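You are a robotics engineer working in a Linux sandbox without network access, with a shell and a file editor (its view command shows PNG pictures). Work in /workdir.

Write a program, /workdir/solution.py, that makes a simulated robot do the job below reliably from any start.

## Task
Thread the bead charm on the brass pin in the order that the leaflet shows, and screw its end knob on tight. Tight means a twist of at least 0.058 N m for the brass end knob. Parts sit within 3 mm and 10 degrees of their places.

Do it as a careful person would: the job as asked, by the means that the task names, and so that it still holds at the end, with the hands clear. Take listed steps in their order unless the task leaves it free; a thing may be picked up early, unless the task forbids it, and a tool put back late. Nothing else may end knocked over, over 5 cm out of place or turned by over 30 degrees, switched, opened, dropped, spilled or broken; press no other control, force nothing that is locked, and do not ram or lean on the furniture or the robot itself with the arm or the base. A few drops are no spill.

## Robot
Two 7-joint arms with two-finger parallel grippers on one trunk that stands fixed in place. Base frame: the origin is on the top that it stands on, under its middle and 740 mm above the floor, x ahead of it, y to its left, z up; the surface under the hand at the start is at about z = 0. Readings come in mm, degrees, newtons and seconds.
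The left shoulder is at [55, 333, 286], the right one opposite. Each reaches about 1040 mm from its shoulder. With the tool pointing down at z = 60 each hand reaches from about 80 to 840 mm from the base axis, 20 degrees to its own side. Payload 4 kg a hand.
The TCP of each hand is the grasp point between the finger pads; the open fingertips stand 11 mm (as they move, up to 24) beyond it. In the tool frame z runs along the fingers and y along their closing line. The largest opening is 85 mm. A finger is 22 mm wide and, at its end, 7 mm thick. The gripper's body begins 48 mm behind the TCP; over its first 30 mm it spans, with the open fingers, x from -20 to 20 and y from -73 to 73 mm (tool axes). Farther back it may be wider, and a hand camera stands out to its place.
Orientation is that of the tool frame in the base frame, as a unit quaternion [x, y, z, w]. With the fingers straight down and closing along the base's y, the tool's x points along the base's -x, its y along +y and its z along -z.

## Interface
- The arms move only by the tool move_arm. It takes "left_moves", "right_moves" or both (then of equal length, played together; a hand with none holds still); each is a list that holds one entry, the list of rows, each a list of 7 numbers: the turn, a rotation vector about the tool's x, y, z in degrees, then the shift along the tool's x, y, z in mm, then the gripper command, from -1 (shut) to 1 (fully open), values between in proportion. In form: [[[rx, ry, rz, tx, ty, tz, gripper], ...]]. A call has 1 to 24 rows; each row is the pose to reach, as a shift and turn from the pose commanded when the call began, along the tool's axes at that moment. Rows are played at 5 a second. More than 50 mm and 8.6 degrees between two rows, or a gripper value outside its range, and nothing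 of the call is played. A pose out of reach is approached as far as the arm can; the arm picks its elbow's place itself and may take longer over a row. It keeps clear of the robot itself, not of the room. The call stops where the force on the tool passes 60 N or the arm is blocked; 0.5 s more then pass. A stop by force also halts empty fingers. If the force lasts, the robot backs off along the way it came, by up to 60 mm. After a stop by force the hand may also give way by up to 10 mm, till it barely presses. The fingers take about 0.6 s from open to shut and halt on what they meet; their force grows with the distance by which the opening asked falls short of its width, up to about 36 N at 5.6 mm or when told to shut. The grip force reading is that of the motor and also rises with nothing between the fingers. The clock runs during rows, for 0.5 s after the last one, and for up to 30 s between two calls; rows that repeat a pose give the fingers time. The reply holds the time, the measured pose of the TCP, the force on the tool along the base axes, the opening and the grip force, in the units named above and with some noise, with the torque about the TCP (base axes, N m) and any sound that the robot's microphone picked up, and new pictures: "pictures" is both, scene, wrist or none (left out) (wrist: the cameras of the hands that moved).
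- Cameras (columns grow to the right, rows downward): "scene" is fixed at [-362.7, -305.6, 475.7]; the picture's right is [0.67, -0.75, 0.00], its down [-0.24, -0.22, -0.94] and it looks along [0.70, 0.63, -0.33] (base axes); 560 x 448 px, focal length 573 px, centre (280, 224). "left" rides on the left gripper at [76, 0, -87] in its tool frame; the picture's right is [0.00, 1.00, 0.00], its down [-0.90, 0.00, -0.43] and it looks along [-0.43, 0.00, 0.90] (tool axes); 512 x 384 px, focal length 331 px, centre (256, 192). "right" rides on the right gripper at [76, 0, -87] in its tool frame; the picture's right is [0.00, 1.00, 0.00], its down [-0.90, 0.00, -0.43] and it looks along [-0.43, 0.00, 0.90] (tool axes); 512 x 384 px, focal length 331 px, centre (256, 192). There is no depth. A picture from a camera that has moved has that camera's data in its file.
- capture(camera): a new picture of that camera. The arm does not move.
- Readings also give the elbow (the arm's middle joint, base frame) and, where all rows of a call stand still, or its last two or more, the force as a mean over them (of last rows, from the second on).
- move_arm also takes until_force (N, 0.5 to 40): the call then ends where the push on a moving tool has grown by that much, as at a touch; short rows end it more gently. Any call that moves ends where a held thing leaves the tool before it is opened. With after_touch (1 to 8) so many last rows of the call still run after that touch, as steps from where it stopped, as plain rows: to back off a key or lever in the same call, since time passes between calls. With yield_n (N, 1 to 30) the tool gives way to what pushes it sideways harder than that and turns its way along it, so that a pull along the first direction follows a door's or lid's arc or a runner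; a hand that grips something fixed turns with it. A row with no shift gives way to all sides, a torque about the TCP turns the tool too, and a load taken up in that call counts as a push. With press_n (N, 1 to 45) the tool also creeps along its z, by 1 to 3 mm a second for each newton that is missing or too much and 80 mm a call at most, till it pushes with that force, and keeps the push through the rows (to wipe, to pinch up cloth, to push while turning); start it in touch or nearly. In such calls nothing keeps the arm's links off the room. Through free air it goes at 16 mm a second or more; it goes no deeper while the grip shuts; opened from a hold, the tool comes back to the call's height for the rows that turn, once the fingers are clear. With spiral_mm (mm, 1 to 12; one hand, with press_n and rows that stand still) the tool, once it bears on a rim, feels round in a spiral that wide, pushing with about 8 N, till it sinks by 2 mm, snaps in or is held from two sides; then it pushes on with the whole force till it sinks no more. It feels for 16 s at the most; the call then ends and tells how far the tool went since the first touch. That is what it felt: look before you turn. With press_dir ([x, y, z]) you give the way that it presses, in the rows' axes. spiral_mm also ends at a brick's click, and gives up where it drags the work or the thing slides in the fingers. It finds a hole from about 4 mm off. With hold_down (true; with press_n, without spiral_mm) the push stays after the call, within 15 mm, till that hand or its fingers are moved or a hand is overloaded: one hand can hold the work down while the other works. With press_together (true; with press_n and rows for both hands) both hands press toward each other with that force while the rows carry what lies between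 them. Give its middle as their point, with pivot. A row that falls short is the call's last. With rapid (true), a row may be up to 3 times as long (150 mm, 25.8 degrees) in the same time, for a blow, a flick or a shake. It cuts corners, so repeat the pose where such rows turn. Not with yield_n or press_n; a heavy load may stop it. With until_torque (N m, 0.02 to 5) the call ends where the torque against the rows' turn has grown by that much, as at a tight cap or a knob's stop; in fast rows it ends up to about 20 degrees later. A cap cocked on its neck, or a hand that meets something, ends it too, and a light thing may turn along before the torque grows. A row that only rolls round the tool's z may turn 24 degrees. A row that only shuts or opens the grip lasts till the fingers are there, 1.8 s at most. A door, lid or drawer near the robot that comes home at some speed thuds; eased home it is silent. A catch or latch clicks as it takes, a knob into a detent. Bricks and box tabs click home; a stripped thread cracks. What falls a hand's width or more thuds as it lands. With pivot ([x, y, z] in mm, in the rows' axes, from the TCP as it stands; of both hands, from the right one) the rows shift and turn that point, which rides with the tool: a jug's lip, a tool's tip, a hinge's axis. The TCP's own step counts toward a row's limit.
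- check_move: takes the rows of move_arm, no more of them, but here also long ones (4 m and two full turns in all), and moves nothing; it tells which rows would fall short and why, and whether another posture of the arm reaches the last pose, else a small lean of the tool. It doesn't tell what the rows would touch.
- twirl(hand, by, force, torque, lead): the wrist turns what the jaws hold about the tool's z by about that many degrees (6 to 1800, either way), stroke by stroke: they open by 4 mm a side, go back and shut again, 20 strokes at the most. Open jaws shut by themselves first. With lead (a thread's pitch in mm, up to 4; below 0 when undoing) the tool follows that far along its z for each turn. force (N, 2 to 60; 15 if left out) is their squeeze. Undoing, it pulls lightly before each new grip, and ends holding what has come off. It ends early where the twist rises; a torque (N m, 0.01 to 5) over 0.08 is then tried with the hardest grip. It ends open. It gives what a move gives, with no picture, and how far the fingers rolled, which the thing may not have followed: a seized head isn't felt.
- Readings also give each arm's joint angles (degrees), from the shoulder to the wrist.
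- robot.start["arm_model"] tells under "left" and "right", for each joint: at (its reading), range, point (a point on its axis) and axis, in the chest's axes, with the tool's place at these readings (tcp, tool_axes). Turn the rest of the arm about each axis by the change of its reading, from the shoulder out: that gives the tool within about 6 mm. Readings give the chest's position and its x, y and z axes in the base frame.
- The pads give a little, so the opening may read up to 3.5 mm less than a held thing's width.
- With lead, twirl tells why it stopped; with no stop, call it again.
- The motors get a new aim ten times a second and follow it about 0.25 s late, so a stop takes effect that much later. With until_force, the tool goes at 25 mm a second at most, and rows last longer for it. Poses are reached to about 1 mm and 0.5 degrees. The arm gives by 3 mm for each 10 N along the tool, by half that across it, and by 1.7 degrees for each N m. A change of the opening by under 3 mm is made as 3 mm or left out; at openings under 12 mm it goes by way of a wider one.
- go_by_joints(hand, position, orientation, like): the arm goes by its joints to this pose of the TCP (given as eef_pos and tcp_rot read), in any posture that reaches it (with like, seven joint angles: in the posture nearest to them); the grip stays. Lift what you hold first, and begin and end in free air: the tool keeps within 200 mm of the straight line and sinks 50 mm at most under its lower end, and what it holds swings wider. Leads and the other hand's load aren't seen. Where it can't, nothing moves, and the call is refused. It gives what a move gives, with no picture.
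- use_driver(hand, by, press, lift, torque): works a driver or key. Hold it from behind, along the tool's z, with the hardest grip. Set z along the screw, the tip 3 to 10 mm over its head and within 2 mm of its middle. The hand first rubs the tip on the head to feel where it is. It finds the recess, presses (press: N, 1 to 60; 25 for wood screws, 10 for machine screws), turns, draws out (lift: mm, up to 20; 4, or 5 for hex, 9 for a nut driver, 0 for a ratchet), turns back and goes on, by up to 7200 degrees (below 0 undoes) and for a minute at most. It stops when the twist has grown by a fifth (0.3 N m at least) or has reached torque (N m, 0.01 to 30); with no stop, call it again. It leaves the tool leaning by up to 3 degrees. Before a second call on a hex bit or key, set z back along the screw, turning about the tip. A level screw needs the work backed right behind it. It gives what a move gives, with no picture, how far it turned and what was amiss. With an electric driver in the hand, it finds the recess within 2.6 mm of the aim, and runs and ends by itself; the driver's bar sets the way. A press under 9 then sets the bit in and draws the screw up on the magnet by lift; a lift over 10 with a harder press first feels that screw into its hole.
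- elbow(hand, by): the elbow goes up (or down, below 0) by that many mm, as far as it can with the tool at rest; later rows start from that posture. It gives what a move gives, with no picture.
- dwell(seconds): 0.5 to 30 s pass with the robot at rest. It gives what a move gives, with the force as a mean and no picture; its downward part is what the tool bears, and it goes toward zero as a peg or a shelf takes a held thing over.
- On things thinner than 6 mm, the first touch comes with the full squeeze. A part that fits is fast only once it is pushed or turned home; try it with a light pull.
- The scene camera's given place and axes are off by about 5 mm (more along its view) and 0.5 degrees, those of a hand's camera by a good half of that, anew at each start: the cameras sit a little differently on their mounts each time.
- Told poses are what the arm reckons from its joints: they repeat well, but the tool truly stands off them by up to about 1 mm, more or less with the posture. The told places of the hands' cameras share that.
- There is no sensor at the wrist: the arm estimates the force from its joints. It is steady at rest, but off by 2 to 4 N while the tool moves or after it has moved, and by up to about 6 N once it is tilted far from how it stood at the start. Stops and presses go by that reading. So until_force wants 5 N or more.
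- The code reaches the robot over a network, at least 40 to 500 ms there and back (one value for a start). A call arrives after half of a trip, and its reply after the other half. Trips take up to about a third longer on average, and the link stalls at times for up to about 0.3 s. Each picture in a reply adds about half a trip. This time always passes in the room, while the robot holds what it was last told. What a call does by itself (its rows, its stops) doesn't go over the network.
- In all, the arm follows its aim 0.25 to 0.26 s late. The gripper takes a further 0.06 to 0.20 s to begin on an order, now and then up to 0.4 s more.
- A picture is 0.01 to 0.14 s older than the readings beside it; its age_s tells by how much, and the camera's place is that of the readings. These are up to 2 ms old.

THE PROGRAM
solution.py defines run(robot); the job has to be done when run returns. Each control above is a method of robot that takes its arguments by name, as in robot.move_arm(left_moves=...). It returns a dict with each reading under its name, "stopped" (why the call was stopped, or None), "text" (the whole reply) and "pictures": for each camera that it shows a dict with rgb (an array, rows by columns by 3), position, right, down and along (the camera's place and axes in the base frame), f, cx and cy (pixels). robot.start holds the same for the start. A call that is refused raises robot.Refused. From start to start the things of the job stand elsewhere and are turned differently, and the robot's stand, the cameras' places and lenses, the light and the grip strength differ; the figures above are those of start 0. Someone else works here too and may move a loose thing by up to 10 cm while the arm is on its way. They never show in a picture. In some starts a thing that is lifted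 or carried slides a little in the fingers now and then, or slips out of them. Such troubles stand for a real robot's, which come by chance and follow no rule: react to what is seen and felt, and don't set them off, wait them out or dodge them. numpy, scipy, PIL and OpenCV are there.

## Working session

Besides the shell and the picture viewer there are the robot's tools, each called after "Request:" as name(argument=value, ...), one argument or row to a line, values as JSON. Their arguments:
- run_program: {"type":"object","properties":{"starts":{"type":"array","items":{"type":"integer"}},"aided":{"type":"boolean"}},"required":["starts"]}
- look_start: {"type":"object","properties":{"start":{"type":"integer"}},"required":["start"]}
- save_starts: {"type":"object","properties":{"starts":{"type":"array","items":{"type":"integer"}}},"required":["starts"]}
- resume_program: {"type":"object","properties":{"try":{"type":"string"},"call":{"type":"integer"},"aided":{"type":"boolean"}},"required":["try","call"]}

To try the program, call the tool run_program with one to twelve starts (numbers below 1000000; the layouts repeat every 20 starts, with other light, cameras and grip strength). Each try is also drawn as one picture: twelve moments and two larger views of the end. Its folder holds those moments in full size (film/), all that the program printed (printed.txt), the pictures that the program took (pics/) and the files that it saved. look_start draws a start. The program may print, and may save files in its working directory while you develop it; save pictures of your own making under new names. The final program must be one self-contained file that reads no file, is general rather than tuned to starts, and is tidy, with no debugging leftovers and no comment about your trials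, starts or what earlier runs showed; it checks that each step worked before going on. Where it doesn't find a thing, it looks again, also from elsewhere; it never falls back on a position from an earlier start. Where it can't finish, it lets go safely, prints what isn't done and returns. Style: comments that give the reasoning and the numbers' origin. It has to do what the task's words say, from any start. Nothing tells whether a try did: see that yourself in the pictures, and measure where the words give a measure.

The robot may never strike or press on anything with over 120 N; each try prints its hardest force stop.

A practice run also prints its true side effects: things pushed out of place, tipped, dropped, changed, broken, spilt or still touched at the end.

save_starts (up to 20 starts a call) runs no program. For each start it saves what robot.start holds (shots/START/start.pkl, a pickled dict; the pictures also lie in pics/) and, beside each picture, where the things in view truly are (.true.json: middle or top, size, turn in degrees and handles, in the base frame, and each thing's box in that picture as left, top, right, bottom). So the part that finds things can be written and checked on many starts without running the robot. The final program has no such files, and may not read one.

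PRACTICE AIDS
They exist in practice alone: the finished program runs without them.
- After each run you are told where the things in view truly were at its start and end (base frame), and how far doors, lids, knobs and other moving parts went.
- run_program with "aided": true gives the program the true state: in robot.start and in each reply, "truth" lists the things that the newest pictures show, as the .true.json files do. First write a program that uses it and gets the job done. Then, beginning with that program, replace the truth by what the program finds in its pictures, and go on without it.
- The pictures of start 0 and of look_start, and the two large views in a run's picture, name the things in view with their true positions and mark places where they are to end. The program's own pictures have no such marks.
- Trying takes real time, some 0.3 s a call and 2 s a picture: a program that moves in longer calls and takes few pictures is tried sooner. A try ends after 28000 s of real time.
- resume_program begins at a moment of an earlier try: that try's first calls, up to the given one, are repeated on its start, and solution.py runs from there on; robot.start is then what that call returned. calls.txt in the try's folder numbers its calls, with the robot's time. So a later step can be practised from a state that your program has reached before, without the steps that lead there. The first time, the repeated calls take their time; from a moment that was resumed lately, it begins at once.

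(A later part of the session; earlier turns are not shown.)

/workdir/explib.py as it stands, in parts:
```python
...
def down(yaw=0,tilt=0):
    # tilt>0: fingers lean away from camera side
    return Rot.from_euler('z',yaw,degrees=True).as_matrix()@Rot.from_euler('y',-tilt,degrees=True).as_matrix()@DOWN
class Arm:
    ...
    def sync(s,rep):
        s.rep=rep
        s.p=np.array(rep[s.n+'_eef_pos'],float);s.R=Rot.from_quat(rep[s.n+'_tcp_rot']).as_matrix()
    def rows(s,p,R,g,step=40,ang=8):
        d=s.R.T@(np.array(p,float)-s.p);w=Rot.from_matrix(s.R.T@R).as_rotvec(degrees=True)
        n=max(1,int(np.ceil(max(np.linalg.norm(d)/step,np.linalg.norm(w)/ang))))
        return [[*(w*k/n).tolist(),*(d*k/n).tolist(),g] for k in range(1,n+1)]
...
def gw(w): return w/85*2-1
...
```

```bash
cd /workdir && grep -v "^truth\|^{" runs/008_start9/printed.txt | cut -c1-330 | head -120; grep -o "'name': 'brass end knob[^}]*}" runs/008_start9/printed.txt; tail -28 runs/008_start9/calls.txt; ls runs/008_start9/pics
```

```text
clock: 324.1
left_eef_pos: [317.9, 184.4, 184.5]
left_tcp_rot: [0.342, 0.94, 0.003, 0.006]
left_wrist_force: [-0.8, 1.6, -0.3]
left_mean force: [-0.92, 1.67, -0.32]
left_torque: [-0.05, 0.1, -0.08]
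left_width: 25.2
left_finger_force: 0.1
left_joint angles: [-13.8, 13.6, -51.0, 122.4, 14.7, 49.3, 173.9]
left_elbow: [148.9, 360.0, 695.9]
stops so far: 4, the hardest at 60 N
fingers rolled: 1030.0
strokes: 6

left t 326.1 cmd [317.9 184.4 184.5] at [317.9, 184.4, 184.5] [0.342, 0.94, 0.003, 0.006] F [-0.9, 1.7, -0.2] T [-0.08, 0.1, -0.09] w 30.1 0.0 J [-13.8, 13.6, -51.0, 122.4, 14.7, 49.3, 173.9] stop None
left t 327.5 cmd [318.6 183.6 185.8] at [318.6, 183.6, 185.8] [0.426, 0.904, 0.004, 0.005] F [0.0, -0.3, -0.3] T [0.2, 0.14, -0.15] w 30.1 0.0 J [-23.2, 18.5, -65.1, 121.8, 22.3, 51.9, 175.7] stop stopped in row 3 (left hand): the arm was blocked (upper arm on something outside); the commanded pose is now the measured one
left t 329.4 cmd [319.  171.3 187.6] at [319.0, 171.3, 187.6] [0.433, 0.901, 0.007, 0.007] F [1.7, 0.2, -0.7] T [0.21, 0.49, -0.07] w 30.1 0.1 J [-20.2, 19.3, -65.1, 120.9, 23.5, 52.6, 173.1] stop stopped in row 2 (left hand): the arm was blocked (upper arm on something outside); the commanded pose is now the measured one
clock: 333.0
left_eef_pos: [317.4, 170.1, 188.5]
left_tcp_rot: [0.482, 0.876, 0.011, 0.01]
left_wrist_force: [0.9, 0.1, 0.5]
left_torque: [0.08, 0.27, -0.12]
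left_width: 16.0
left_finger_force: 20.0
left_joint angles: [-22.0, 20.4, -68.7, 121.2, 25.8, 53.2, 176.4]
left_elbow: [187.9, 391.9, 681.9]
the left upper arm leant on something, up to 57 N
hardest press of base, trunk or arm so far: 56 N
stops so far: 7, the hardest at 60 N
stopped: the arm was blocked (upper arm on something outside); the commanded pose is now the measured one
fingers rolled: 3.0
strokes: 1

left t 335.0 cmd [317.4 170.1 188.5] at [317.6, 170.1, 188.7] [0.483, 0.875, 0.012, 0.011] F [0.2, -0.5, 0.6] T [0.1, 0.27, -0.1] w 30.1 0.0 J [-21.8, 20.4, -68.8, 121.2, 26.1, 53.3, 176.1] stop None
left t 336.8 cmd [316.9 156.1 189.7] at [316.9, 156.1, 189.7] [0.491, 0.871, 0.014, 0.013] F [1.3, 0.9, -0.5] T [-0.03, 0.48, -0.19] w 30.1 0.1 J [-18.4, 21.2, -68.4, 120.1, 27.1, 54.0, 173.9] stop stopped in row 2 (left hand): the arm was blocked (upper arm on something outside); the commanded pose is now the measured one
left t 338.7 cmd [315.2 145.5 190.9] at [315.2, 145.5, 190.9] [0.516, 0.857, 0.017, 0.014] F [1.9, 0.8, -0.9] T [-0.16, 0.57, 0.09] w 30.1 0.2 J [-16.8, 23.1, -70.5, 119.3, 29.7, 55.5, 172.3] stop stopped in row 2 (left hand): the arm was blocked (upper arm on something outside); the commanded pose is now the measured one
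clock: 341.3
left_eef_pos: [315.1, 145.5, 190.8]
left_tcp_rot: [0.516, 0.857, 0.017, 0.014]
left_wrist_force: [2.0, 0.7, -0.9]
left_mean force: [1.89, 0.76, -0.87]
left_torque: [-0.12, 0.6, 0.1]
left_width: 0.0
left_finger_force: 15.2
left_joint angles: [-16.8, 23.1, -70.5, 119.4, 29.7, 55.5, 172.4]
left_elbow: [209.8, 384.9, 674.9]
hardest press of base, trunk or arm so far: 58 N
stops so far: 9, the hardest at 60 N
fingers rolled: 0.0
strokes: 0
stopped: the jaws are shut, and hold nothing

left t 343.5 cmd [315.1 145.5 190.8] at [315.1, 145.5, 190.8] [0.516, 0.857, 0.017, 0.014] F [1.9, 0.7, -0.9] T [-0.15, 0.59, 0.1] w 30.1 0.0 J [-16.8, 23.1, -70.5, 119.4, 29.7, 55.5, 172.4] stop None
left t 345.4 cmd [313.7 138.7 192.9] at [313.7, 138.7, 192.9] [0.543, 0.839, 0.023, 0.014] F [1.3, -0.3, -1.1] T [0.17, 0.51, -0.04] w 30.1 0.0 J [-15.5, 24.7, -72.5, 118.5, 31.9, 57.5, 172.2] stop stopped in row 2 (left hand): the arm was blocked (upper arm on something outside); the commanded pose is now the measured one
left t 346.5 cmd [314.1 143.4 193.7] at [314.1, 143.4, 193.7] [0.567, 0.823, 0.024, 0.012] F [-0.3, 1.3, -1.9] T [-0.11, 0.0, -0.2] w 30.1 0.1 J [-17.6, 25.9, -75.3, 118.8, 33.6, 58.6, 174.0] stop stopped in row 2 (left hand): the arm was blocked (upper arm on something outside); the commanded pose is now the measured one
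clock: 349.1
left_eef_pos: [314.1, 143.7, 193.6]
left_tcp_rot: [0.567, 0.823, 0.025, 0.013]
left_wrist_force: [-0.4, 1.1, -1.8]
left_mean force: [-0.41, 1.07, -1.84]
left_torque: [-0.08, 0.01, -0.2]
left_width: 0.0
left_finger_force: 16.2
left_joint angles: [-17.6, 25.9, -75.3, 118.9, 33.6, 58.6, 174.0]
left_elbow: [226.9, 394.0, 667.0]
hardest press of base, trunk or arm so far: 58 N
stops so far: 11, the hardest at 60 N
fingers rolled: 0.0
strokes: 0
stopped: the jaws are shut, and hold nothing

left t 351.1 cmd [314.1 143.7 193.6] at [314.1, 143.7, 193.7] [0.567, 0.823, 0.025, 0.013] F [-0.4, 1.0, -1.9] T [-0.07, -0.01, -0.18] w 30.1 0.0 J [-17.6, 25.9, -75.3, 118.9, 33.6, 58.6, 174.0] stop None
left t 352.9 cmd [311.6 130.5 194.8] at [311.6, 130.5, 194.8] [0.575, 0.818, 0.026, 0.013] F [0.8, 0.8, -0.9] T [-0.08, 0.51, -0.04] w 30.1 0.1 J [-14.4, 26.6, -74.8, 117.8, 34.2, 59.4, 172.6] stop stopped in row 2 (left hand): the arm was blocked (upper arm on something outside); the commanded pose is now the measured one
left t 354.1 cmd [311.1 137.5 196. ] at [311.1, 137.5, 196.0] [0.598, 0.801, 0.029, 0.012] F [-0.3, 1.2, -0.9] T [-0.21, 0.2, 0.0] w 30.1 0.0 J [-16.7, 27.8, -78.0, 118.4, 35.9, 60.8, 174.3] stop stopped in row 2 (left hand): the arm was blocked (upper arm on something outside); the commanded pose is now the measured one
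clock: 356.7
left_eef_pos: [311.4, 138.0, 195.8]
left_tcp_rot: [0.596, 0.803, 0.03, 0.011]
left_wrist_force: [0.0, 0.7, -0.1]
left_mean force: [0.04, 0.75, -0.06]
left_torque: [-0.18, 0.14, 0.0]
left_width: 0.0
left_finger_force: 15.9
left_joint angles: [-16.7, 27.8, -77.8, 118.4, 35.8, 60.8, 174.0]
left_elbow: [240.1, 395.0, 661.1]
the left upper arm leant on something, up to 11 N
hardest press of base, trunk or arm so far: 58 N
stops so far: 13, the hardest at 60 N
fingers rolled: 0.0
strokes: 0
stopped: the jaws are shut, and hold nothing

left t 358.8 cmd [311.4 138.  195.8] at [311.4, 138.0, 195.8] [0.596, 0.803, 0.03, 0.011] F [0.0, 0.7, 0.0] T [-0.2, 0.14, 0.02] w 30.1 0.1 J [-16.6, 27.8, -77.8, 118.4, 35.8, 60.8, 174.0] stop None
left t 360.7 cmd [310.3 125.  197.1] at [310.3, 125.0, 197.1] [0.602, 0.797, 0.032, 0.014] F [-0.1, -0.2, 0.2] T [-0.18, 0.09, -0.22] w 30.1 0.1 J [-13.5, 28.4, -77.2, 117.3, 36.6, 61.6, 172.6] stop stopped in row 2 (left hand): the arm was blocked (upper arm on something outside); the commanded pose is now the measured one
left t 362.6 cmd [310.2 120.1 198.6] at [310.2, 120.1, 198.6] [0.625, 0.78, 0.034, 0.012] F [-0.7, 0.7, -1.1] T [-0.08, 0.23, 0.11] w 30.1 0.2 J [-12.7, 30.0, -78.7, 116.5, 38.1, 63.4, 173.6] stop stopped in row 2 (left hand): the arm was blocked (upper arm on something outside); the commanded pose is now the measured one
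'name': 'brass end knob', 'centre': [320.0, 183.0, 167.0], 'size': [16.0, 16.0, 17.0], 'yaw': 133.0, 'tilt': 0, 'foot_top_z': [158.0, 175.0]}
'name': 'brass end knob', 'centre': [312.0, 179.0, 168.0], 'size': [16.0, 16.0, 17.0], 'yaw': 127.0, 'tilt': 3, 'foot_top_z': [159.0, 176.0]}
'name': 'brass end knob', 'centre': [320.0, 183.0, 167.0], 'size': [16.0, 16.0, 17.0], 'yaw': 127.0, 'tilt': 0, 'foot_top_z': [158.0, 175.0]}
'name': 'brass end knob', 'centre': [320.0, 183.0, 167.0], 'size': [16.0, 16.0, 17.0], 'yaw': 127.0, 'tilt': 0, 'foot_top_z': [158.0, 175.0]}
'name': 'brass end knob', 'centre': [320.0, 183.0, 167.0], 'size': [16.0, 16.0, 17.0], 'yaw': 127.0, 'tilt': 0, 'foot_top_z': [158.0, 175.0]}
126 255.9 s capture
127 259.9 s move_arm
128 260.3 s capture
129 324.1 s twirl
130 324.4 s capture
131 326.1 s move_arm
132 327.5 s move_arm
133 329.4 s move_arm
134 333.0 s twirl
135 333.3 s capture
136 335.0 s move_arm
137 336.8 s move_arm
138 338.7 s move_arm
139 341.3 s twirl
140 341.6 s capture
141 343.5 s move_arm
142 345.4 s move_arm
143 346.5 s move_arm
144 349.1 s twirl
145 349.4 s capture
146 351.1 s move_arm
147 352.9 s move_arm
148 354.1 s move_arm
149 356.7 s twirl
150 356.9 s capture
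151 358.8 s move_arm
152 360.7 s move_arm
153 362.6 s move_arm
158_right.json
158_right.png
161_right.json
161_right.png
166_right.json
166_right.png
172_right.json
172_right.png
177_right.json
177_right.png
182_right.json
182_right.png
```

```bash
cd /workdir && cp explib.py solution.py && cat >> solution.py <<'EOF'
def brief(r):
    k=[t for t in r['truth'] if 'knob' in t['name'] or 'brass bead pin' in t['name']]
    print(r['clock'],r['left_eef_pos'],'J7',r['left_joint angles'][6],'T',r['left_torque'],'F',r['left_wrist_force'],r['left_width'],r['left_finger_force'],r.get('heard'),r['stopped'],[(t['centre'],t['yaw']) for t in k])
def run(robot):
    z=0
    for i in range(16):
        r=robot.move_arm(left_moves=[[[0,0,15*k,0,0,0.7*15*k/360,-1] for k in range(1,13)]],until_torque=0.06);brief(r)
        R=Rot.from_quat(r['left_tcp_rot']).as_matrix();yaw=np.degrees(np.arctan2(-R[0,1],R[1,1]))%360
        back=270-yaw
        r=robot.move_arm(left_moves=[[[0,0,0,0,0,0,gw(25)]]*2+[[0,0,-back*k/8,0,0,0,gw(25)] for k in range(1,9)]])
        r=robot.move_arm(left_moves=[[[0,0,0,0,0,0,-1]]*2]);brief(r)
        if i%4==3:robot.capture(camera='right')
EOF
```

```text
(no output)
```

Request:
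resume_program(
  try="runs/007_start9",
  call=128,
  aided=true,
)

```text
start 9: the program ran to its end; ended at 363 s after 52 calls; force stops 0; side effects: charm knob is still touched; picture: runs/009_start9/film.png
truly, at the start (base frame, mm): large turquoise bead middle [332.0, 113.0, 8.0], turned -179.0 degrees; large china bead middle [441.0, 188.0, 10.0], turned -75.0 degrees; large agate bead middle [357.0, 397.0, 11.0], turned 110.0 degrees; large walnut bead middle [458.0, 50.0, 9.0], turned -8.0 degrees; large jade bead middle [216.0, 121.0, 10.0], turned -112.0 degrees; large amber bead middle [449.0, 253.0, 9.0], turned -10.0 degrees; large obsidian bead middle [378.0, 123.0, 7.0], turned 63.0 degrees; brass end knob middle [402.0, 211.0, 8.0], turned -99.0 degrees; brass bead pin middle [320.0, 183.0, 86.0], turned -90.0 degrees; large glass bead middle [278.0, 292.0, 21.0], turned -90.0 degrees; bead board middle [330.0, 318.0, 8.0], turned -90.0 degrees; large amethyst bead middle [382.0, 344.0, 19.0], turned -90.0 degrees; large quartz bead middle [278.0, 74.0, 21.0], turned -90.0 degrees; bead board middle [330.0, 48.0, 8.0], turned -90.0 degrees; leaflet middle [591.0, 167.0, 133.0], turned -90.0 degrees; bobbin spindle middle [315.0, -186.0, 47.0], turned -90.0 degrees
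truly, at the end (base frame, mm): large turquoise bead middle [319.0, 183.0, 37.0], turned -177.0 degrees; large china bead middle [319.0, 183.0, 55.0], turned -81.0 degrees; large agate bead middle [357.0, 397.0, 11.0], turned 110.0 degrees; large walnut bead middle [318.0, 183.0, 74.0], turned -16.0 degrees; large jade bead middle [317.0, 183.0, 92.0], turned -117.0 degrees; large amber bead middle [316.0, 183.0, 111.0], turned -12.0 degrees; large obsidian bead middle [316.0, 183.0, 127.0], turned 60.0 degrees; brass end knob middle [315.0, 183.0, 168.0], turned -122.0 degrees; brass bead pin middle [318.0, 183.0, 86.0], turned -90.0 degrees; large quartz bead middle [278.0, 74.0, 21.0], turned -90.0 degrees; bead board middle [330.0, 48.0, 8.0], turned -90.0 degrees; large glass bead middle [278.0, 292.0, 21.0], turned -90.0 degrees; bead board middle [330.0, 318.0, 8.0], turned -90.0 degrees; large amethyst bead middle [382.0, 344.0, 19.0], turned -90.0 degrees; bobbin spindle middle [315.0, -186.0, 47.0], turned -90.0 degrees; leaflet middle [591.0, 167.0, 133.0], turned -90.0 degrees
 row 3 (left hand): the torque grew by the amount asked; the commanded pose is now the measured one [([321.0, 181.0, 168.0], -44.0), ([321.0, 182.0, 86.0], -89.0)]
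332.6 [316.6, 170.8, 191.6] J7 -141.7 T [-0.04, 0.1, -0.06] F [-0.4, 1.8, 0.3] 15.7 19.6 None None [([316.0, 183.0, 168.0], -45.0), ([318.0, 183.0, 86.0], -90.0)]
333.8 [316.4, 170.8, 191.7] J7 -138.1 T [0.06, 0.26, -0.19] F [1.3, -0.1, -0.3] 15.7 19.6 None stopped in row 2 (left hand): the torque grew by the amount asked; the commanded pose is now the measured one [([317.0, 183.0, 168.0], -50.0), ([319.0, 183.0, 86.0], -89.0)]
338.4 [316.4, 171.0, 191.7] J7 -143.3 T [-0.03, 0.34, -0.17] F [1.8, 0.7, -0.1] 15.7 19.4 None None [([316.0, 183.0, 168.0], -51.0), ([318.0, 183.0, 86.0], -90.0)]
339.9 [316.5, 171.2, 191.8] J7 -141.1 T [0.2, 0.19, -0.01] F [0.7, -0.8, -0.5] 15.7 20.3 None stopped in row 2 (left hand): the torque grew by the amount asked; the commanded pose is now the measured one [([317.0, 183.0, 168.0], -53.0), ([318.0, 183.0, 86.0], -89.0)]
344.4 [316.5, 171.2, 191.5] J7 -142.7 T [0.28, 0.1, 0.07] F [-0.6, -0.7, -0.4] 15.7 19.6 None None [([316.0, 183.0, 168.0], -54.0), ([318.0, 183.0, 86.0], -90.0)]
345.5 [316.5, 171.3, 191.5] J7 -140.8 T [-0.07, 0.38, 0.14] F [1.2, -0.7, 0.0] 15.7 20.0 None stopped in row 2 (left hand): the torque grew by the amount asked; the commanded pose is now the measured one [([317.0, 183.0, 168.0], -57.0), ([318.0, 183.0, 86.0], -89.0)]
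349.9 [316.0, 171.2, 191.2] J7 -143.6 T [0.15, 0.29, -0.05] F [-0.1, -0.5, 1.4] 16.0 19.5 None None [([316.0, 183.0, 168.0], -58.0), ([318.0, 183.0, 86.0], -90.0)]
351.4 [316.0, 171.3, 191.4] J7 -121.2 T [0.0, 0.37, 0.01] F [0.4, -0.2, -1.0] 16.0 20.1 None stopped in row 3 (left hand): the torque grew by the amount asked; the commanded pose is now the measured one [([320.0, 182.0, 168.0], -86.0), ([320.0, 183.0, 86.0], -90.0)]
355.9 [315.7, 170.8, 191.2] J7 -144.4 T [-0.16, 0.6, 0.04] F [2.1, 1.0, -0.8] 16.0 19.1 None None [([315.0, 183.0, 168.0], -86.0), ([318.0, 183.0, 86.0], -90.0)]
357.5 [315.2, 170.8, 192.2] J7 -115.9 T [0.04, 0.4, 0.01] F [1.1, 0.5, -1.3] 15.7 19.7 None stopped in row 4 (left hand): the arm was blocked (upper arm on something outside); the commanded pose is now the measured one [([322.0, 181.0, 169.0], -123.0), ([321.0, 182.0, 86.0], -91.0)]
362.2 [315.7, 171.4, 191.5] J7 -146.0 T [-0.28, 0.13, -0.22] F [0.0, 0.8, 0.1] 16.0 19.6 None None [([315.0, 183.0, 168.0], -122.0), ([318.0, 183.0, 86.0], -90.0)]
```

```bash
cd /workdir && cut -c1-330 runs/009_start9/printed.txt | head -40
```

```text
263.7 [320.9, 172.7, 186.6] J7 -47.0 T [0.16, 0.45, -0.03] F [0.4, 4.5, -0.8] 16.0 19.7 None stopped in row 8 (left hand): the arm was blocked (upper arm on something outside); the commanded pose is now the measured one [([321.0, 173.0, 169.0], -18.0), ([321.0, 179.0, 86.0], -91.0)]
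268.1 [321.0, 172.5, 186.3] J7 -132.9 T [0.22, 0.28, -0.02] F [0.3, -0.5, -1.6] 16.0 20.0 None None [([321.0, 183.0, 169.0], -17.0), ([320.0, 183.0, 86.0], -90.0)]
270.4 [320.5, 172.7, 186.4] J7 -87.5 T [-0.01, 0.4, -0.19] F [-0.5, 1.1, -0.4] 16.0 19.6 None stopped in row 5 (left hand): the torque grew by the amount asked; the commanded pose is now the measured one [([328.0, 179.0, 169.0], -73.0), ([324.0, 181.0, 86.0], -90.0)]
274.7 [320.2, 173.2, 186.3] J7 -136.0 T [0.03, 0.32, -0.02] F [0.5, 0.6, -1.4] 16.0 19.5 None None [([320.0, 183.0, 169.0], -73.0), ([320.0, 183.0, 86.0], -90.0)]
276.0 [320.0, 173.2, 186.3] J7 -123.3 T [0.03, 0.22, -0.04] F [1.2, -0.5, -0.4] 16.0 19.7 None stopped in row 3 (left hand): the torque grew by the amount asked; the commanded pose is now the measured one [([322.0, 183.0, 169.0], -88.0), ([321.0, 183.0, 86.0], -89.0)]
280.6 [320.1, 173.6, 186.4] J7 -135.9 T [-0.03, 0.43, 0.0] F [1.0, 1.0, -0.2] 16.0 19.7 None None [([320.0, 183.0, 169.0], -88.0), ([320.0, 183.0, 86.0], -89.0)]
283.2 [320.4, 173.1, 188.6] J7 -73.8 T [-0.27, 0.31, 0.08] F [0.9, 1.4, 0.1] 16.0 19.7 None stopped in row 7 (left hand): the arm was blocked (upper arm on something outside); the commanded pose is now the measured one [([329.0, 176.0, 171.0], -165.0), ([324.0, 180.0, 88.0], -90.0)]
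287.6 [319.2, 173.2, 187.3] J7 -139.4 T [0.01, 0.29, 0.09] F [0.9, 0.8, -1.2] 16.0 19.5 None None [([319.0, 183.0, 168.0], -163.0), ([319.0, 183.0, 86.0], -90.0)]
290.9 [318.7, 172.0, 189.5] J7 -77.7 T [-0.09, 0.19, -0.15] F [0.3, 1.2, -0.8] 16.0 20.0 None stopped in row 7 (left hand): the arm was blocked (upper arm on something outside); the commanded pose is now the measured one [([327.0, 176.0, 170.0], 123.0), ([323.0, 180.0, 88.0], -90.0)]
295.5 [318.7, 171.7, 189.6] J7 -137.8 T [0.11, 0.44, -0.13] F [0.8, 0.4, -1.9] 16.0 19.5 None None [([319.0, 183.0, 168.0], 123.0), ([319.0, 183.0, 86.0], -90.0)]
296.7 [318.6, 171.8, 189.5] J7 -128.2 T [0.17, 0.35, -0.09] F [1.1, 0.1, -0.5] 16.0 20.4 None stopped in row 2 (left hand): the torque grew by the amount asked; the commanded pose is now the measured one [([321.0, 183.0, 168.0], 111.0), ([320.0, 183.0, 86.0], -88.0)]
301.1 [318.5, 171.7, 189.5] J7 -139.5 T [-0.09, 0.28, -0.08] F [0.7, 0.4, -1.2] 16.0 19.6 None None [([318.0, 183.0, 168.0], 111.0), ([319.0, 183.0, 86.0], -89.0)]
302.3 [318.3, 172.0, 189.5] J7 -129.6 T [0.11, 0.4, 0.01] F [1.3, 0.3, -0.9] 16.0 20.2 None stopped in row 2 (left hand): the torque grew by the amount asked; the commanded pose is now the measured one [([320.0, 183.0, 168.0], 100.0), ([320.0, 183.0, 86.0], -88.0)]
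306.9 [318.2, 171.9, 189.9] J7 -140.0 T [-0.05, 0.27, 0.09] F [-0.1, 0.6, 0.5] 15.7 19.6 None None [([318.0, 183.0, 168.0], 99.0), ([319.0, 183.0, 86.0], -89.0)]
308.6 [317.2, 171.7, 190.2] J7 -101.4 T [0.02, 0.24, -0.08] F [1.1, -0.3, -1.3] 15.7 19.8 None stopped in row 5 (left hand): the torque grew by the amount asked; the commanded pose is now the measured one [([324.0, 179.0, 168.0], 52.0), ([322.0, 181.0, 86.0], -90.0)]
313.0 [317.7, 172.2, 190.3] J7 -139.9 T [0.1, 0.1, 0.13] F [-0.2, 1.6, -1.0] 16.0 20.0 None None [([317.0, 183.0, 168.0], 51.0), ([319.0, 183.0, 86.0], -90.0)]
316.1 [316.5, 170.8, 191.2] J7 -94.1 T [-0.09, 0.22, -0.13] F [-1.5, 1.3, -1.4] 16.0 19.5 None stopped in row 5 (left hand): the arm was blocked (upper arm on something outside); the commanded pose is now the measured one [([324.0, 178.0, 169.0], -5.0), ([322.0, 181.0, 87.0], -90.0)]
320.4 [316.7, 170.7, 191.2] J7 -140.5 T [0.13, 0.48, -0.13] F [1.5, -1.6, -0.1] 15.7 20.2 None None [([316.0, 183.0, 168.0], -4.0), ([318.0, 183.0, 86.0], -90.0)]
321.6 [316.6, 170.6, 191.2] J7 -132.3 T [0.05, 0.35, -0.04] F [1.2, 1.0, -0.8] 15.7 19.7 None stopped in row 2 (left hand): the torque grew by the amount asked; the commanded pose is now the measured one [([318.0, 183.0, 168.0], -14.0), ([319.0, 183.0, 86.0], -89.0)]
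326.2 [316.6, 170.8, 191.3] J7 -141.0 T [0.02, 0.16, 0.0] F [0.4, -0.1, 0.8] 15.7 19.7 None None [([316.0, 183.0, 168.0], -15.0), ([318.0, 183.0, 86.0], -90.0)]
328.1 [316.5, 170.5, 191.5] J7 -118.4 T [0.09, 0.24, -0.03] F [-0.1, 0.2, -0.9] 15.7 19.7 None stopped in row 3 (left hand): the torque grew by the amount asked; the commanded pose is now the measured one [([321.0, 181.0, 168.0], -44.0), ([321.0, 182.0, 86.0], -89.0)]
332.6 [316.6, 170.8, 191.6] J7 -141.7 T [-0.04, 0.1, -0.06] F [-0.4, 1.8, 0.3] 15.7 19.6 None None [([316.0, 183.0, 168.0], -45.0), ([318.0, 183.0, 86.0], -90.0)]
333.8 [316.4, 170.8, 191.7] J7 -138.1 T [0.06, 0.26, -0.19] F [1.3, -0.1, -0.3] 15.7 19.6 None stopped in row 2 (left hand): the torque grew by the amount asked; the commanded pose is now the measured one [([317.0, 183.0, 168.0], -50.0), ([319.0, 183.0, 86.0], -89.0)]
338.4 [316.4, 171.0, 191.7] J7 -143.3 T [-0.03, 0.34, -0.17] F [1.8, 0.7, -0.1] 15.7 19.4 None None [([316.0, 183.0, 168.0], -51.0), ([318.0, 183.0, 86.0], -90.0)]
339.9 [316.5, 171.2, 191.8] J7 -141.1 T [0.2, 0.19, -0.01] F [0.7, -0.8, -0.5] 15.7 20.3 None stopped in row 2 (left hand): the torque grew by the amount asked; the commanded pose is now the measured one [([317.0, 183.0, 168.0], -53.0), ([318.0, 183.0, 86.0], -89.0)]
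344.4 [316.5, 171.2, 191.5] J7 -142.7 T [0.28, 0.1, 0.07] F [-0.6, -0.7, -0.4] 15.7 19.6 None None [([316.0, 183.0, 168.0], -54.0), ([318.0, 183.0, 86.0], -90.0)]
345.5 [316.5, 171.3, 191.5] J7 -140.8 T [-0.07, 0.38, 0.14] F [1.2, -0.7, 0.0] 15.7 20.0 None stopped in row 2 (left hand): the torque grew by the amount asked; the commanded pose is now the measured one [([317.0, 183.0, 168.0], -57.0), ([318.0, 183.0, 86.0], -89.0)]
349.9 [316.0, 171.2, 191.2] J7 -143.6 T [0.15, 0.29, -0.05] F [-0.1, -0.5, 1.4] 16.0 19.5 None None [([316.0, 183.0, 168.0], -58.0), ([318.0, 183.0, 86.0], -90.0)]
351.4 [316.0, 171.3, 191.4] J7 -121.2 T [0.0, 0.37, 0.01] F [0.4, -0.2, -1.0] 16.0 20.1 None stopped in row 3 (left hand): the torque grew by the amount asked; the commanded pose is now the measured one [([320.0, 182.0, 168.0], -86.0), ([320.0, 183.0, 86.0], -90.0)]
355.9 [315.7, 170.8, 191.2] J7 -144.4 T [-0.16, 0.6, 0.04] F [2.1, 1.0, -0.8] 16.0 19.1 None None [([315.0, 183.0, 168.0], -86.0), ([318.0, 183.0, 86.0], -90.0)]
357.5 [315.2, 170.8, 192.2] J7 -115.9 T [0.04, 0.4, 0.01] F [1.1, 0.5, -1.3] 15.7 19.7 None stopped in row 4 (left hand): the arm was blocked (upper arm on something outside); the commanded pose is now the measured one [([322.0, 181.0, 169.0], -123.0), ([321.0, 182.0, 86.0], -91.0)]
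362.2 [315.7, 171.4, 191.5] J7 -146.0 T [-0.28, 0.13, -0.22] F [0.0, 0.8, 0.1] 16.0 19.6 None None [([315.0, 183.0, 168.0], -122.0), ([318.0, 183.0, 86.0], -90.0)]
```

```bash
cd /workdir && cp explib.py solution.py && cat >> solution.py <<'EOF'
def brief(r):
    k=[t for t in r['truth'] if 'knob' in t['name'] or 'brass bead pin' in t['name']]
    print(r['clock'],r['left_eef_pos'],'J',r['left_joint angles'],r['left_elbow'],'T',r['left_torque'],'F',r['left_wrist_force'],r['left_width'],r['left_finger_force'],r.get('heard'),(r['stopped'] or '')[:70],[(t['centre'],t['yaw']) for t in k])
def run(robot):
    L=Arm(robot,'left');L.g=-1;z=L.p[2]
    for i in range(14):
        r=robot.move_arm(left_moves=[[[0,0,8*k,0,0,0.7*8*k/360,-1] for k in range(1,23)]],until_torque=0.06);brief(r)
        if r['stopped'] and 'blocked' in r['stopped']:break
        L.sync(r);z=L.p[2]
        yaw=np.degrees(np.arctan2(-L.R[0,1],L.R[1,1]))%360
        r=robot.move_arm(left_moves=[[[0,0,0,0,0,0,gw(25)]]]);L.sync(r)
        r=robot.move_arm(left_moves=[L.rows([320,183,z],down(270),gw(25),ang=8.4)])
        r=robot.move_arm(left_moves=[[[0,0,0,0,0,0,-1]]]);brief(r)
        if i%4==3:robot.capture(camera='right')
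EOF
```

```text
(no output)
```

Request:
resume_program(
  try="runs/007_start9",
  call=128,
  aided=true,
)

```text
start 9: the program ran to its end; ended at 374 s after 59 calls; force stops 0; side effects: charm knob is still touched; picture: runs/010_start9/film.png
truly, at the start (base frame, mm): large turquoise bead middle [332.0, 113.0, 8.0], turned -179.0 degrees; large china bead middle [441.0, 188.0, 10.0], turned -75.0 degrees; large agate bead middle [357.0, 397.0, 11.0], turned 110.0 degrees; large walnut bead middle [458.0, 50.0, 9.0], turned -8.0 degrees; large jade bead middle [216.0, 121.0, 10.0], turned -112.0 degrees; large amber bead middle [449.0, 253.0, 9.0], turned -10.0 degrees; large obsidian bead middle [378.0, 123.0, 7.0], turned 63.0 degrees; brass end knob middle [402.0, 211.0, 8.0], turned -99.0 degrees; brass bead pin middle [320.0, 183.0, 86.0], turned -90.0 degrees; large glass bead middle [278.0, 292.0, 21.0], turned -90.0 degrees; bead board middle [330.0, 318.0, 8.0], turned -90.0 degrees; large amethyst bead middle [382.0, 344.0, 19.0], turned -90.0 degrees; large quartz bead middle [278.0, 74.0, 21.0], turned -90.0 degrees; bead board middle [330.0, 48.0, 8.0], turned -90.0 degrees; leaflet middle [591.0, 167.0, 133.0], turned -90.0 degrees; bobbin spindle middle [315.0, -186.0, 47.0], turned -90.0 degrees
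truly, at the end (base frame, mm): large turquoise bead middle [320.0, 183.0, 37.0], turned -175.0 degrees; large china bead middle [320.0, 183.0, 55.0], turned -79.0 degrees; large agate bead middle [357.0, 397.0, 11.0], turned 110.0 degrees; large walnut bead middle [320.0, 183.0, 74.0], turned -14.0 degrees; large jade bead middle [319.0, 183.0, 92.0], turned -116.0 degrees; large amber bead middle [320.0, 183.0, 111.0], turned -10.0 degrees; large obsidian bead middle [319.0, 183.0, 127.0], turned 63.0 degrees; brass end knob middle [320.0, 183.0, 167.0], turned 136.0 degrees; brass bead pin middle [320.0, 183.0, 86.0], turned -88.0 degrees; large quartz bead middle [278.0, 74.0, 21.0], turned -90.0 degrees; bead board middle [330.0, 48.0, 8.0], turned -90.0 degrees; large glass bead middle [278.0, 292.0, 21.0], turned -90.0 degrees; bead board middle [330.0, 318.0, 8.0], turned -90.0 degrees; large amethyst bead middle [382.0, 344.0, 19.0], turned -90.0 degrees; bobbin spindle middle [315.0, -186.0, 47.0], turned -90.0 degrees; leaflet middle [591.0, 167.0, 133.0], turned -90.0 degrees
183.1, 184.3] J [27.4, 8.5, -2.1, 123.0, 0.4, 48.3, -91.9] [116.9, 306.0, 702.0] T [-0.05, 0.29, 0.13] F [0.6, 0.5, -1.0] 16.0 20.3 None stopped in row 4 (left hand): the torque grew by the amount asked; the [([319.0, 183.0, 167.0], 85.0), ([320.0, 183.0, 86.0], -90.0)]
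340.2 [319.8, 183.2, 184.4] J [30.6, 8.5, 1.4, 122.9, -0.1, 48.6, -119.2] [115.9, 302.9, 702.0] T [-0.26, 0.16, 0.02] F [0.3, 1.3, -0.3] 16.0 19.7 None  [([320.0, 183.0, 167.0], 85.0), ([320.0, 183.0, 86.0], -90.0)]
341.9 [320.0, 183.0, 184.4] J [27.5, 8.7, -1.9, 122.7, 0.3, 48.7, -93.3] [119.0, 306.2, 701.7] T [0.28, 0.45, 0.14] F [0.9, -0.9, -0.7] 16.0 19.9 None stopped in row 5 (left hand): the torque grew by the amount asked; the [([320.0, 183.0, 167.0], 59.0), ([320.0, 183.0, 86.0], -90.0)]
345.9 [320.3, 183.2, 184.3] J [30.4, 8.5, 1.4, 122.9, -0.4, 48.5, -119.0] [117.0, 303.1, 702.0] T [0.11, 0.29, 0.06] F [0.1, -0.8, -0.7] 16.0 19.7 None  [([320.0, 183.0, 167.0], 58.0), ([320.0, 183.0, 86.0], -90.0)]
351.5 [319.9, 182.9, 184.0] J [10.7, 9.7, -21.1, 122.5, 4.7, 48.4, 42.9] [127.9, 323.0, 701.1] T [0.28, 0.38, 0.02] F [0.9, -1.3, -1.2] 16.0 19.6 None stopped in row 22 (left hand): the torque grew by the amount asked; th [([320.0, 184.0, 167.0], -109.0), ([320.0, 183.0, 86.0], -89.0)]
358.8 [319.9, 183.0, 184.2] J [30.4, 8.5, 1.4, 123.0, -0.2, 48.4, -119.1] [117.0, 303.0, 702.0] T [0.06, 0.31, 0.01] F [1.2, 0.2, -1.1] 16.0 20.0 None  [([320.0, 183.0, 167.0], -109.0), ([320.0, 183.0, 86.0], -89.0)]
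362.9 [320.0, 183.0, 184.0] J [18.2, 9.2, -12.5, 122.4, 2.6, 48.6, -16.1] [124.9, 315.0, 700.9] T [-0.13, 0.13, -0.08] F [0.3, 1.0, 0.6] 16.0 19.7 None stopped in row 15 (left hand): the torque grew by the amount asked; th [([320.0, 184.0, 167.0], 144.0), ([320.0, 183.0, 86.0], -88.0)]
368.9 [320.5, 182.9, 184.1] J [30.7, 8.6, 1.4, 122.9, 0.0, 48.5, -119.5] [117.0, 303.1, 701.9] T [-0.04, 0.34, -0.12] F [1.4, 0.4, -1.8] 16.0 20.0 None  [([320.0, 183.0, 167.0], 144.0), ([320.0, 183.0, 86.0], -88.0)]
370.2 [320.4, 182.8, 184.1] J [29.8, 8.6, 0.3, 122.9, 0.3, 48.4, -111.7] [117.0, 303.1, 701.9] T [0.12, 0.28, 0.01] F [0.5, -0.1, -0.7] 16.0 19.7 None stopped in row 3 (left hand): the torque grew by the amount asked; the [([320.0, 183.0, 167.0], 136.0), ([320.0, 183.0, 86.0], -88.0)]
373.5 [320.4, 182.9, 184.0] J [30.2, 8.6, 1.4, 122.8, -0.6, 48.6, -118.4] [117.0, 303.1, 701.9] T [0.03, 0.04, -0.06] F [0.2, -0.5, -1.7] 15.7 19.4 None  [([320.0, 183.0, 167.0], 136.0), ([320.0, 183.0, 86.0], -88.0)]
```

```bash
cd /workdir && cut -c1-380 runs/010_start9/printed.txt | head -40
```

```text
265.6 [320.1, 183.7, 185.8] J [10.4, 9.6, -21.2, 122.2, 4.6, 49.0, 51.6] [128.0, 323.0, 701.1] T [0.08, 0.05, 0.06] F [0.2, 0.1, -0.7] 15.7 19.7 None  [([320.0, 183.0, 169.0], -95.0), ([320.0, 183.0, 86.0], -92.0)]
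273.1 [319.7, 182.9, 185.6] J [31.0, 8.5, 1.9, 122.7, -0.3, 48.9, -119.1] [115.9, 303.2, 701.8] T [0.2, 0.31, 0.08] F [0.0, -0.2, -1.3] 16.0 20.0 None  [([319.0, 183.0, 169.0], -95.0), ([320.0, 183.0, 86.0], -92.0)]
278.7 [320.1, 183.3, 185.2] J [10.2, 9.8, -21.8, 122.1, 4.9, 49.0, 51.1] [128.9, 323.9, 701.1] T [0.07, 0.26, 0.03] F [0.2, 0.6, 0.3] 16.0 20.3 None  [([320.0, 184.0, 168.0], 89.0), ([320.0, 183.0, 86.0], -92.0)]
286.0 [319.9, 183.4, 185.6] J [30.5, 8.4, 1.7, 122.8, -0.6, 48.8, -118.6] [116.0, 302.9, 701.9] T [0.03, 0.04, 0.07] F [-0.8, 0.2, -1.5] 16.0 19.3 None  [([320.0, 183.0, 168.0], 89.0), ([320.0, 183.0, 86.0], -92.0)]
288.2 [320.0, 183.2, 185.5] J [25.8, 8.7, -4.0, 122.5, 0.9, 48.9, -75.2] [119.2, 307.1, 702.0] T [0.26, 0.34, 0.06] F [1.0, 0.0, -0.6] 16.0 19.7 None stopped in row 7 (left hand): the torque grew by the amount asked; the [([319.0, 183.0, 168.0], 44.0), ([320.0, 183.0, 86.0], -89.0)]
293.0 [320.2, 182.8, 185.2] J [30.7, 8.4, 1.6, 122.8, -0.3, 48.6, -119.0] [116.1, 303.1, 702.1] T [0.37, 0.23, -0.08] F [1.0, -0.9, -1.4] 15.7 19.1 None  [([320.0, 183.0, 168.0], 44.0), ([320.0, 183.0, 86.0], -89.0)]
294.5 [320.2, 182.7, 185.2] J [28.8, 8.5, -0.5, 122.7, 0.1, 48.7, -102.4] [117.0, 304.9, 702.0] T [-0.05, 0.21, -0.02] F [1.3, 0.8, -0.3] 15.7 19.8 None stopped in row 4 (left hand): the torque grew by the amount asked; the [([320.0, 183.0, 168.0], 27.0), ([320.0, 183.0, 86.0], -88.0)]
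298.2 [320.5, 182.8, 185.1] J [30.6, 8.4, 1.5, 122.8, -0.2, 48.5, -118.6] [116.0, 303.0, 702.0] T [0.16, 0.24, -0.12] F [-0.1, 0.4, 0.4] 15.7 20.0 None  [([320.0, 183.0, 168.0], 27.0), ([320.0, 183.0, 86.0], -88.0)]
300.0 [320.1, 182.9, 185.1] J [29.5, 8.5, 0.2, 122.8, 0.2, 48.6, -108.3] [117.1, 304.1, 702.0] T [-0.13, 0.08, 0.09] F [-0.2, 1.3, -0.4] 15.7 19.9 None stopped in row 3 (left hand): the torque grew by the amount asked; the [([320.0, 183.0, 168.0], 16.0), ([320.0, 183.0, 86.0], -89.0)]
303.8 [320.2, 182.9, 185.1] J [30.5, 8.5, 1.6, 122.8, -0.5, 48.7, -118.9] [116.0, 302.8, 701.9] T [0.33, 0.35, 0.03] F [0.3, -1.2, -1.0] 16.0 19.9 None  [([320.0, 183.0, 168.0], 16.0), ([320.0, 183.0, 86.0], -89.0)]
305.0 [320.0, 182.6, 185.1] J [29.7, 8.5, 0.6, 122.7, -0.2, 48.7, -111.4] [116.8, 304.0, 702.0] T [-0.08, 0.16, -0.03] F [-0.4, 0.3, -0.5] 16.0 19.9 None stopped in row 3 (left hand): the torque grew by the amount asked; the [([320.0, 183.0, 168.0], 8.0), ([320.0, 183.0, 86.0], -88.0)]
308.4 [320.2, 182.7, 185.0] J [30.6, 8.5, 1.6, 122.8, -0.4, 48.6, -119.0] [116.0, 302.9, 701.9] T [0.14, 0.12, 0.02] F [-0.2, -0.5, -1.6] 16.0 19.5 None  [([320.0, 183.0, 168.0], 8.0), ([320.0, 183.0, 86.0], -88.0)]
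310.2 [319.8, 182.8, 185.0] J [27.6, 8.5, -1.9, 122.9, 0.3, 48.5, -92.7] [117.1, 306.0, 702.1] T [0.0, 0.36, 0.0] F [1.4, 0.4, 0.1] 16.0 19.6 None stopped in row 4 (left hand): the torque grew by the amount asked; the [([320.0, 183.0, 168.0], -19.0), ([320.0, 183.0, 86.0], -90.0)]
314.3 [320.0, 183.1, 185.1] J [30.7, 8.5, 1.5, 122.8, -0.1, 48.7, -119.3] [115.8, 302.9, 702.0] T [-0.1, 0.26, -0.06] F [0.5, 0.6, -2.8] 16.0 19.7 None  [([320.0, 183.0, 168.0], -19.0), ([320.0, 183.0, 86.0], -90.0)]
316.6 [320.2, 182.9, 185.0] J [25.0, 8.7, -5.1, 122.6, 1.3, 48.6, -69.2] [120.0, 308.1, 702.0] T [0.18, 0.07, -0.06] F [-1.1, 0.4, -0.8] 16.0 19.3 None stopped in row 8 (left hand): the torque grew by the amount asked; the [([320.0, 183.0, 168.0], -71.0), ([320.0, 183.0, 86.0], -89.0)]
321.1 [320.3, 182.7, 184.8] J [30.7, 8.5, 1.5, 122.8, 0.0, 48.5, -119.5] [116.1, 302.9, 701.9] T [0.3, 0.32, 0.1] F [1.0, -0.7, 0.4] 16.0 19.9 None  [([320.0, 183.0, 168.0], -71.0), ([320.0, 183.0, 86.0], -89.0)]
326.8 [320.2, 182.8, 184.3] J [9.7, 9.8, -22.2, 122.2, 4.9, 48.7, 51.0] [130.0, 324.0, 701.1] T [0.3, 0.22, -0.03] F [-1.1, -0.3, -1.5] 16.0 19.9 None  [([320.0, 183.0, 168.0], 113.0), ([320.0, 183.0, 86.0], -92.0)]
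334.1 [320.2, 182.9, 184.4] J [30.5, 8.5, 1.5, 122.9, -0.4, 48.5, -119.1] [116.0, 302.9, 702.1] T [0.08, 0.21, -0.08] F [-0.1, -0.3, 1.2] 16.0 19.5 None  [([320.0, 183.0, 168.0], 113.0), ([320.0, 183.0, 86.0], -92.0)]
336.0 [319.7, 183.1, 184.3] J [27.4, 8.5, -2.1, 123.0, 0.4, 48.3, -91.9] [116.9, 306.0, 702.0] T [-0.05, 0.29, 0.13] F [0.6, 0.5, -1.0] 16.0 20.3 None stopped in row 4 (left hand): the torque grew by the amount asked; the [([319.0, 183.0, 167.0], 85.0), ([320.0, 183.0, 86.0], -90.0)]
340.2 [319.8, 183.2, 184.4] J [30.6, 8.5, 1.4, 122.9, -0.1, 48.6, -119.2] [115.9, 302.9, 702.0] T [-0.26, 0.16, 0.02] F [0.3, 1.3, -0.3] 16.0 19.7 None  [([320.0, 183.0, 167.0], 85.0), ([320.0, 183.0, 86.0], -90.0)]
341.9 [320.0, 183.0, 184.4] J [27.5, 8.7, -1.9, 122.7, 0.3, 48.7, -93.3] [119.0, 306.2, 701.7] T [0.28, 0.45, 0.14] F [0.9, -0.9, -0.7] 16.0 19.9 None stopped in row 5 (left hand): the torque grew by the amount asked; the [([320.0, 183.0, 167.0], 59.0), ([320.0, 183.0, 86.0], -90.0)]
345.9 [320.3, 183.2, 184.3] J [30.4, 8.5, 1.4, 122.9, -0.4, 48.5, -119.0] [117.0, 303.1, 702.0] T [0.11, 0.29, 0.06] F [0.1, -0.8, -0.7] 16.0 19.7 None  [([320.0, 183.0, 167.0], 58.0), ([320.0, 183.0, 86.0], -90.0)]
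351.5 [319.9, 182.9, 184.0] J [10.7, 9.7, -21.1, 122.5, 4.7, 48.4, 42.9] [127.9, 323.0, 701.1] T [0.28, 0.38, 0.02] F [0.9, -1.3, -1.2] 16.0 19.6 None stopped in row 22 (left hand): the torque grew by the amount asked; th [([320.0, 184.0, 167.0], -109.0), ([320.0, 183.0, 86.0], -89.0)]
358.8 [319.9, 183.0, 184.2] J [30.4, 8.5, 1.4, 123.0, -0.2, 48.4, -119.1] [117.0, 303.0, 702.0] T [0.06, 0.31, 0.01] F [1.2, 0.2, -1.1] 16.0 20.0 None  [([320.0, 183.0, 167.0], -109.0), ([320.0, 183.0, 86.0], -89.0)]
362.9 [320.0, 183.0, 184.0] J [18.2, 9.2, -12.5, 122.4, 2.6, 48.6, -16.1] [124.9, 315.0, 700.9] T [-0.13, 0.13, -0.08] F [0.3, 1.0, 0.6] 16.0 19.7 None stopped in row 15 (left hand): the torque grew by the amount asked; th [([320.0, 184.0, 167.0], 144.0), ([320.0, 183.0, 86.0], -88.0)]
368.9 [320.5, 182.9, 184.1] J [30.7, 8.6, 1.4, 122.9, 0.0, 48.5, -119.5] [117.0, 303.1, 701.9] T [-0.04, 0.34, -0.12] F [1.4, 0.4, -1.8] 16.0 20.0 None  [([320.0, 183.0, 167.0], 144.0), ([320.0, 183.0, 86.0], -88.0)]
370.2 [320.4, 182.8, 184.1] J [29.8, 8.6, 0.3, 122.9, 0.3, 48.4, -111.7] [117.0, 303.1, 701.9] T [0.12, 0.28, 0.01] F [0.5, -0.1, -0.7] 16.0 19.7 None stopped in row 3 (left hand): the torque grew by the amount asked; the [([320.0, 183.0, 167.0], 136.0), ([320.0, 183.0, 86.0], -88.0)]
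373.5 [320.4, 182.9, 184.0] J [30.2, 8.6, 1.4, 122.8, -0.6, 48.6, -118.4] [117.0, 303.1, 701.9] T [0.03, 0.04, -0.06] F [0.2, -0.5, -1.7] 15.7 19.4 None  [([320.0, 183.0, 167.0], 136.0), ([320.0, 183.0, 86.0], -88.0)]
```

```bash
cd /workdir && tail -2 runs/010_start9/calls.txt && cp explib.py solution.py && cat >> solution.py <<'EOF'
def brief(r):
    k=[t for t in r['truth'] if 'knob' in t['name'] or 'brass bead pin' in t['name']]
    print(r['clock'],r['left_eef_pos'],'J7',r['left_joint angles'][6],r['left_width'],r['left_finger_force'],[(t['centre'],t['yaw']) for t in k],{k:v for k,v in r.items() if not k.startswith(('left','right','chest','text','pic','arm_model','truth','clock'))}, [l for l in r['text'].split('\n') if not l.startswith(('left_','right_','chest','clock','truth','fingers','strokes','stops so'))])
def run(robot):
    L=Arm(robot,'left');L.g=-1;z=L.p[2];n=0
    for i in range(14):
        r=robot.twirl(hand='left',by=176,force=20,torque=0.07,lead=0.7);brief(r)
        L.sync(r);z=L.p[2]
        if r['stopped'] or r['fingers rolled']<170:
            n+=1;robot.capture(camera='right')
        r=robot.move_arm(left_moves=[L.rows([320,183,z],down(270),gw(25),ang=8.4)])
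        if n==2:break
EOF
```

```text
186 372.3 s move_arm
187 373.5 s move_arm
```

Request:
resume_program(
  try="runs/010_start9",
  call=187,
  aided=true,
)

```text
start 9: the program ran to its end; ended at 491 s after 18 calls; force stops 0; side effects: none; picture: runs/011_start9/film.png
truly, at the start (base frame, mm): large turquoise bead middle [332.0, 113.0, 8.0], turned -179.0 degrees; large china bead middle [441.0, 188.0, 10.0], turned -75.0 degrees; large agate bead middle [357.0, 397.0, 11.0], turned 110.0 degrees; large walnut bead middle [458.0, 50.0, 9.0], turned -8.0 degrees; large jade bead middle [216.0, 121.0, 10.0], turned -112.0 degrees; large amber bead middle [449.0, 253.0, 9.0], turned -10.0 degrees; large obsidian bead middle [378.0, 123.0, 7.0], turned 63.0 degrees; brass end knob middle [402.0, 211.0, 8.0], turned -99.0 degrees; brass bead pin middle [320.0, 183.0, 86.0], turned -90.0 degrees; large glass bead middle [278.0, 292.0, 21.0], turned -90.0 degrees; bead board middle [330.0, 318.0, 8.0], turned -90.0 degrees; large amethyst bead middle [382.0, 344.0, 19.0], turned -90.0 degrees; large quartz bead middle [278.0, 74.0, 21.0], turned -90.0 degrees; bead board middle [330.0, 48.0, 8.0], turned -90.0 degrees; leaflet middle [591.0, 167.0, 133.0], turned -90.0 degrees; bobbin spindle middle [315.0, -186.0, 47.0], turned -90.0 degrees
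truly, at the end (base frame, mm): large turquoise bead middle [320.0, 183.0, 37.0], turned -177.0 degrees; large china bead middle [320.0, 183.0, 55.0], turned -81.0 degrees; large agate bead middle [357.0, 397.0, 11.0], turned 110.0 degrees; large walnut bead middle [320.0, 183.0, 74.0], turned -16.0 degrees; large jade bead middle [319.0, 183.0, 92.0], turned -118.0 degrees; large amber bead middle [319.0, 183.0, 111.0], turned -12.0 degrees; large obsidian bead middle [319.0, 183.0, 127.0], turned 61.0 degrees; brass end knob middle [320.0, 183.0, 165.0], turned 81.0 degrees; brass bead pin middle [320.0, 183.0, 86.0], turned -90.0 degrees; large quartz bead middle [278.0, 74.0, 21.0], turned -90.0 degrees; bead board middle [330.0, 48.0, 8.0], turned -90.0 degrees; large glass bead middle [278.0, 292.0, 21.0], turned -90.0 degrees; bead board middle [330.0, 318.0, 8.0], turned -90.0 degrees; large amethyst bead middle [382.0, 344.0, 19.0], turned -90.0 degrees; bobbin spindle middle [315.0, -186.0, 47.0], turned -90.0 degrees; leaflet middle [591.0, 167.0, 133.0], turned -90.0 degrees
382.6 [319.7, 183.9, 183.8] J7 51.6 25.2 0.1 [([320.0, 183.0, 167.0], -40.0), ([320.0, 183.0, 86.0], -92.0)] {'stopped': None, 'stops so far': '4, the hardest at 60 N', 'fingers rolled': 176.0, 'strokes': 2} []
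397.1 [319.4, 182.6, 183.5] J7 50.6 25.2 0.0 [([320.0, 183.0, 166.0], 143.0), ([320.0, 183.0, 86.0], -92.0)] {'stopped': None, 'stops so far': '4, the hardest at 60 N', 'fingers rolled': 176.0, 'strokes': 2} []
411.5 [320.3, 182.8, 183.3] J7 50.9 25.2 0.1 [([320.0, 183.0, 166.0], -33.0), ([320.0, 183.0, 86.0], -92.0)] {'stopped': None, 'stops so far': '4, the hardest at 60 N', 'fingers rolled': 176.0, 'strokes': 2} []
426.2 [319.0, 183.8, 183.2] J7 50.7 25.2 0.1 [([320.0, 183.0, 166.0], 152.0), ([320.0, 183.0, 86.0], -91.0)] {'stopped': None, 'stops so far': '4, the hardest at 60 N', 'fingers rolled': 176.0, 'strokes': 2} []
440.2 [319.1, 183.3, 182.4] J7 50.6 25.2 0.0 [([320.0, 183.0, 165.0], -24.0), ([320.0, 183.0, 86.0], -91.0)] {'stopped': None, 'stops so far': '4, the hardest at 60 N', 'fingers rolled': 176.0, 'strokes': 2} []
454.7 [319.6, 183.4, 182.3] J7 50.7 25.2 0.1 [([320.0, 183.0, 165.0], 160.0), ([320.0, 183.0, 86.0], -92.0)] {'stopped': None, 'stops so far': '4, the hardest at 60 N', 'fingers rolled': 176.0, 'strokes': 2} []
474.1 [318.6, 182.5, 181.4] J7 -34.7 25.2 0.0 [([320.0, 183.0, 165.0], 80.0), ([320.0, 183.0, 86.0], -90.0)] {'stopped': 'the twist at the wrist rose to the torque asked for', 'stops so far': '4, the hardest at 60 N', 'fingers rolled': 71.0, 'strokes': 3} ['stopped: the twist at the wrist rose to the torque asked for']
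489.1 [319.2, 183.2, 180.8] J7 -110.2 24.8 0.1 [([320.0, 183.0, 165.0], 81.0), ([320.0, 183.0, 86.0], -90.0)] {'stopped': 'the twist at the wrist rose to the torque asked for', 'stops so far': '4, the hardest at 60 N', 'fingers rolled': 2.0, 'strokes': 2} ['stopped: the twist at the wrist rose to the torque asked for']
```

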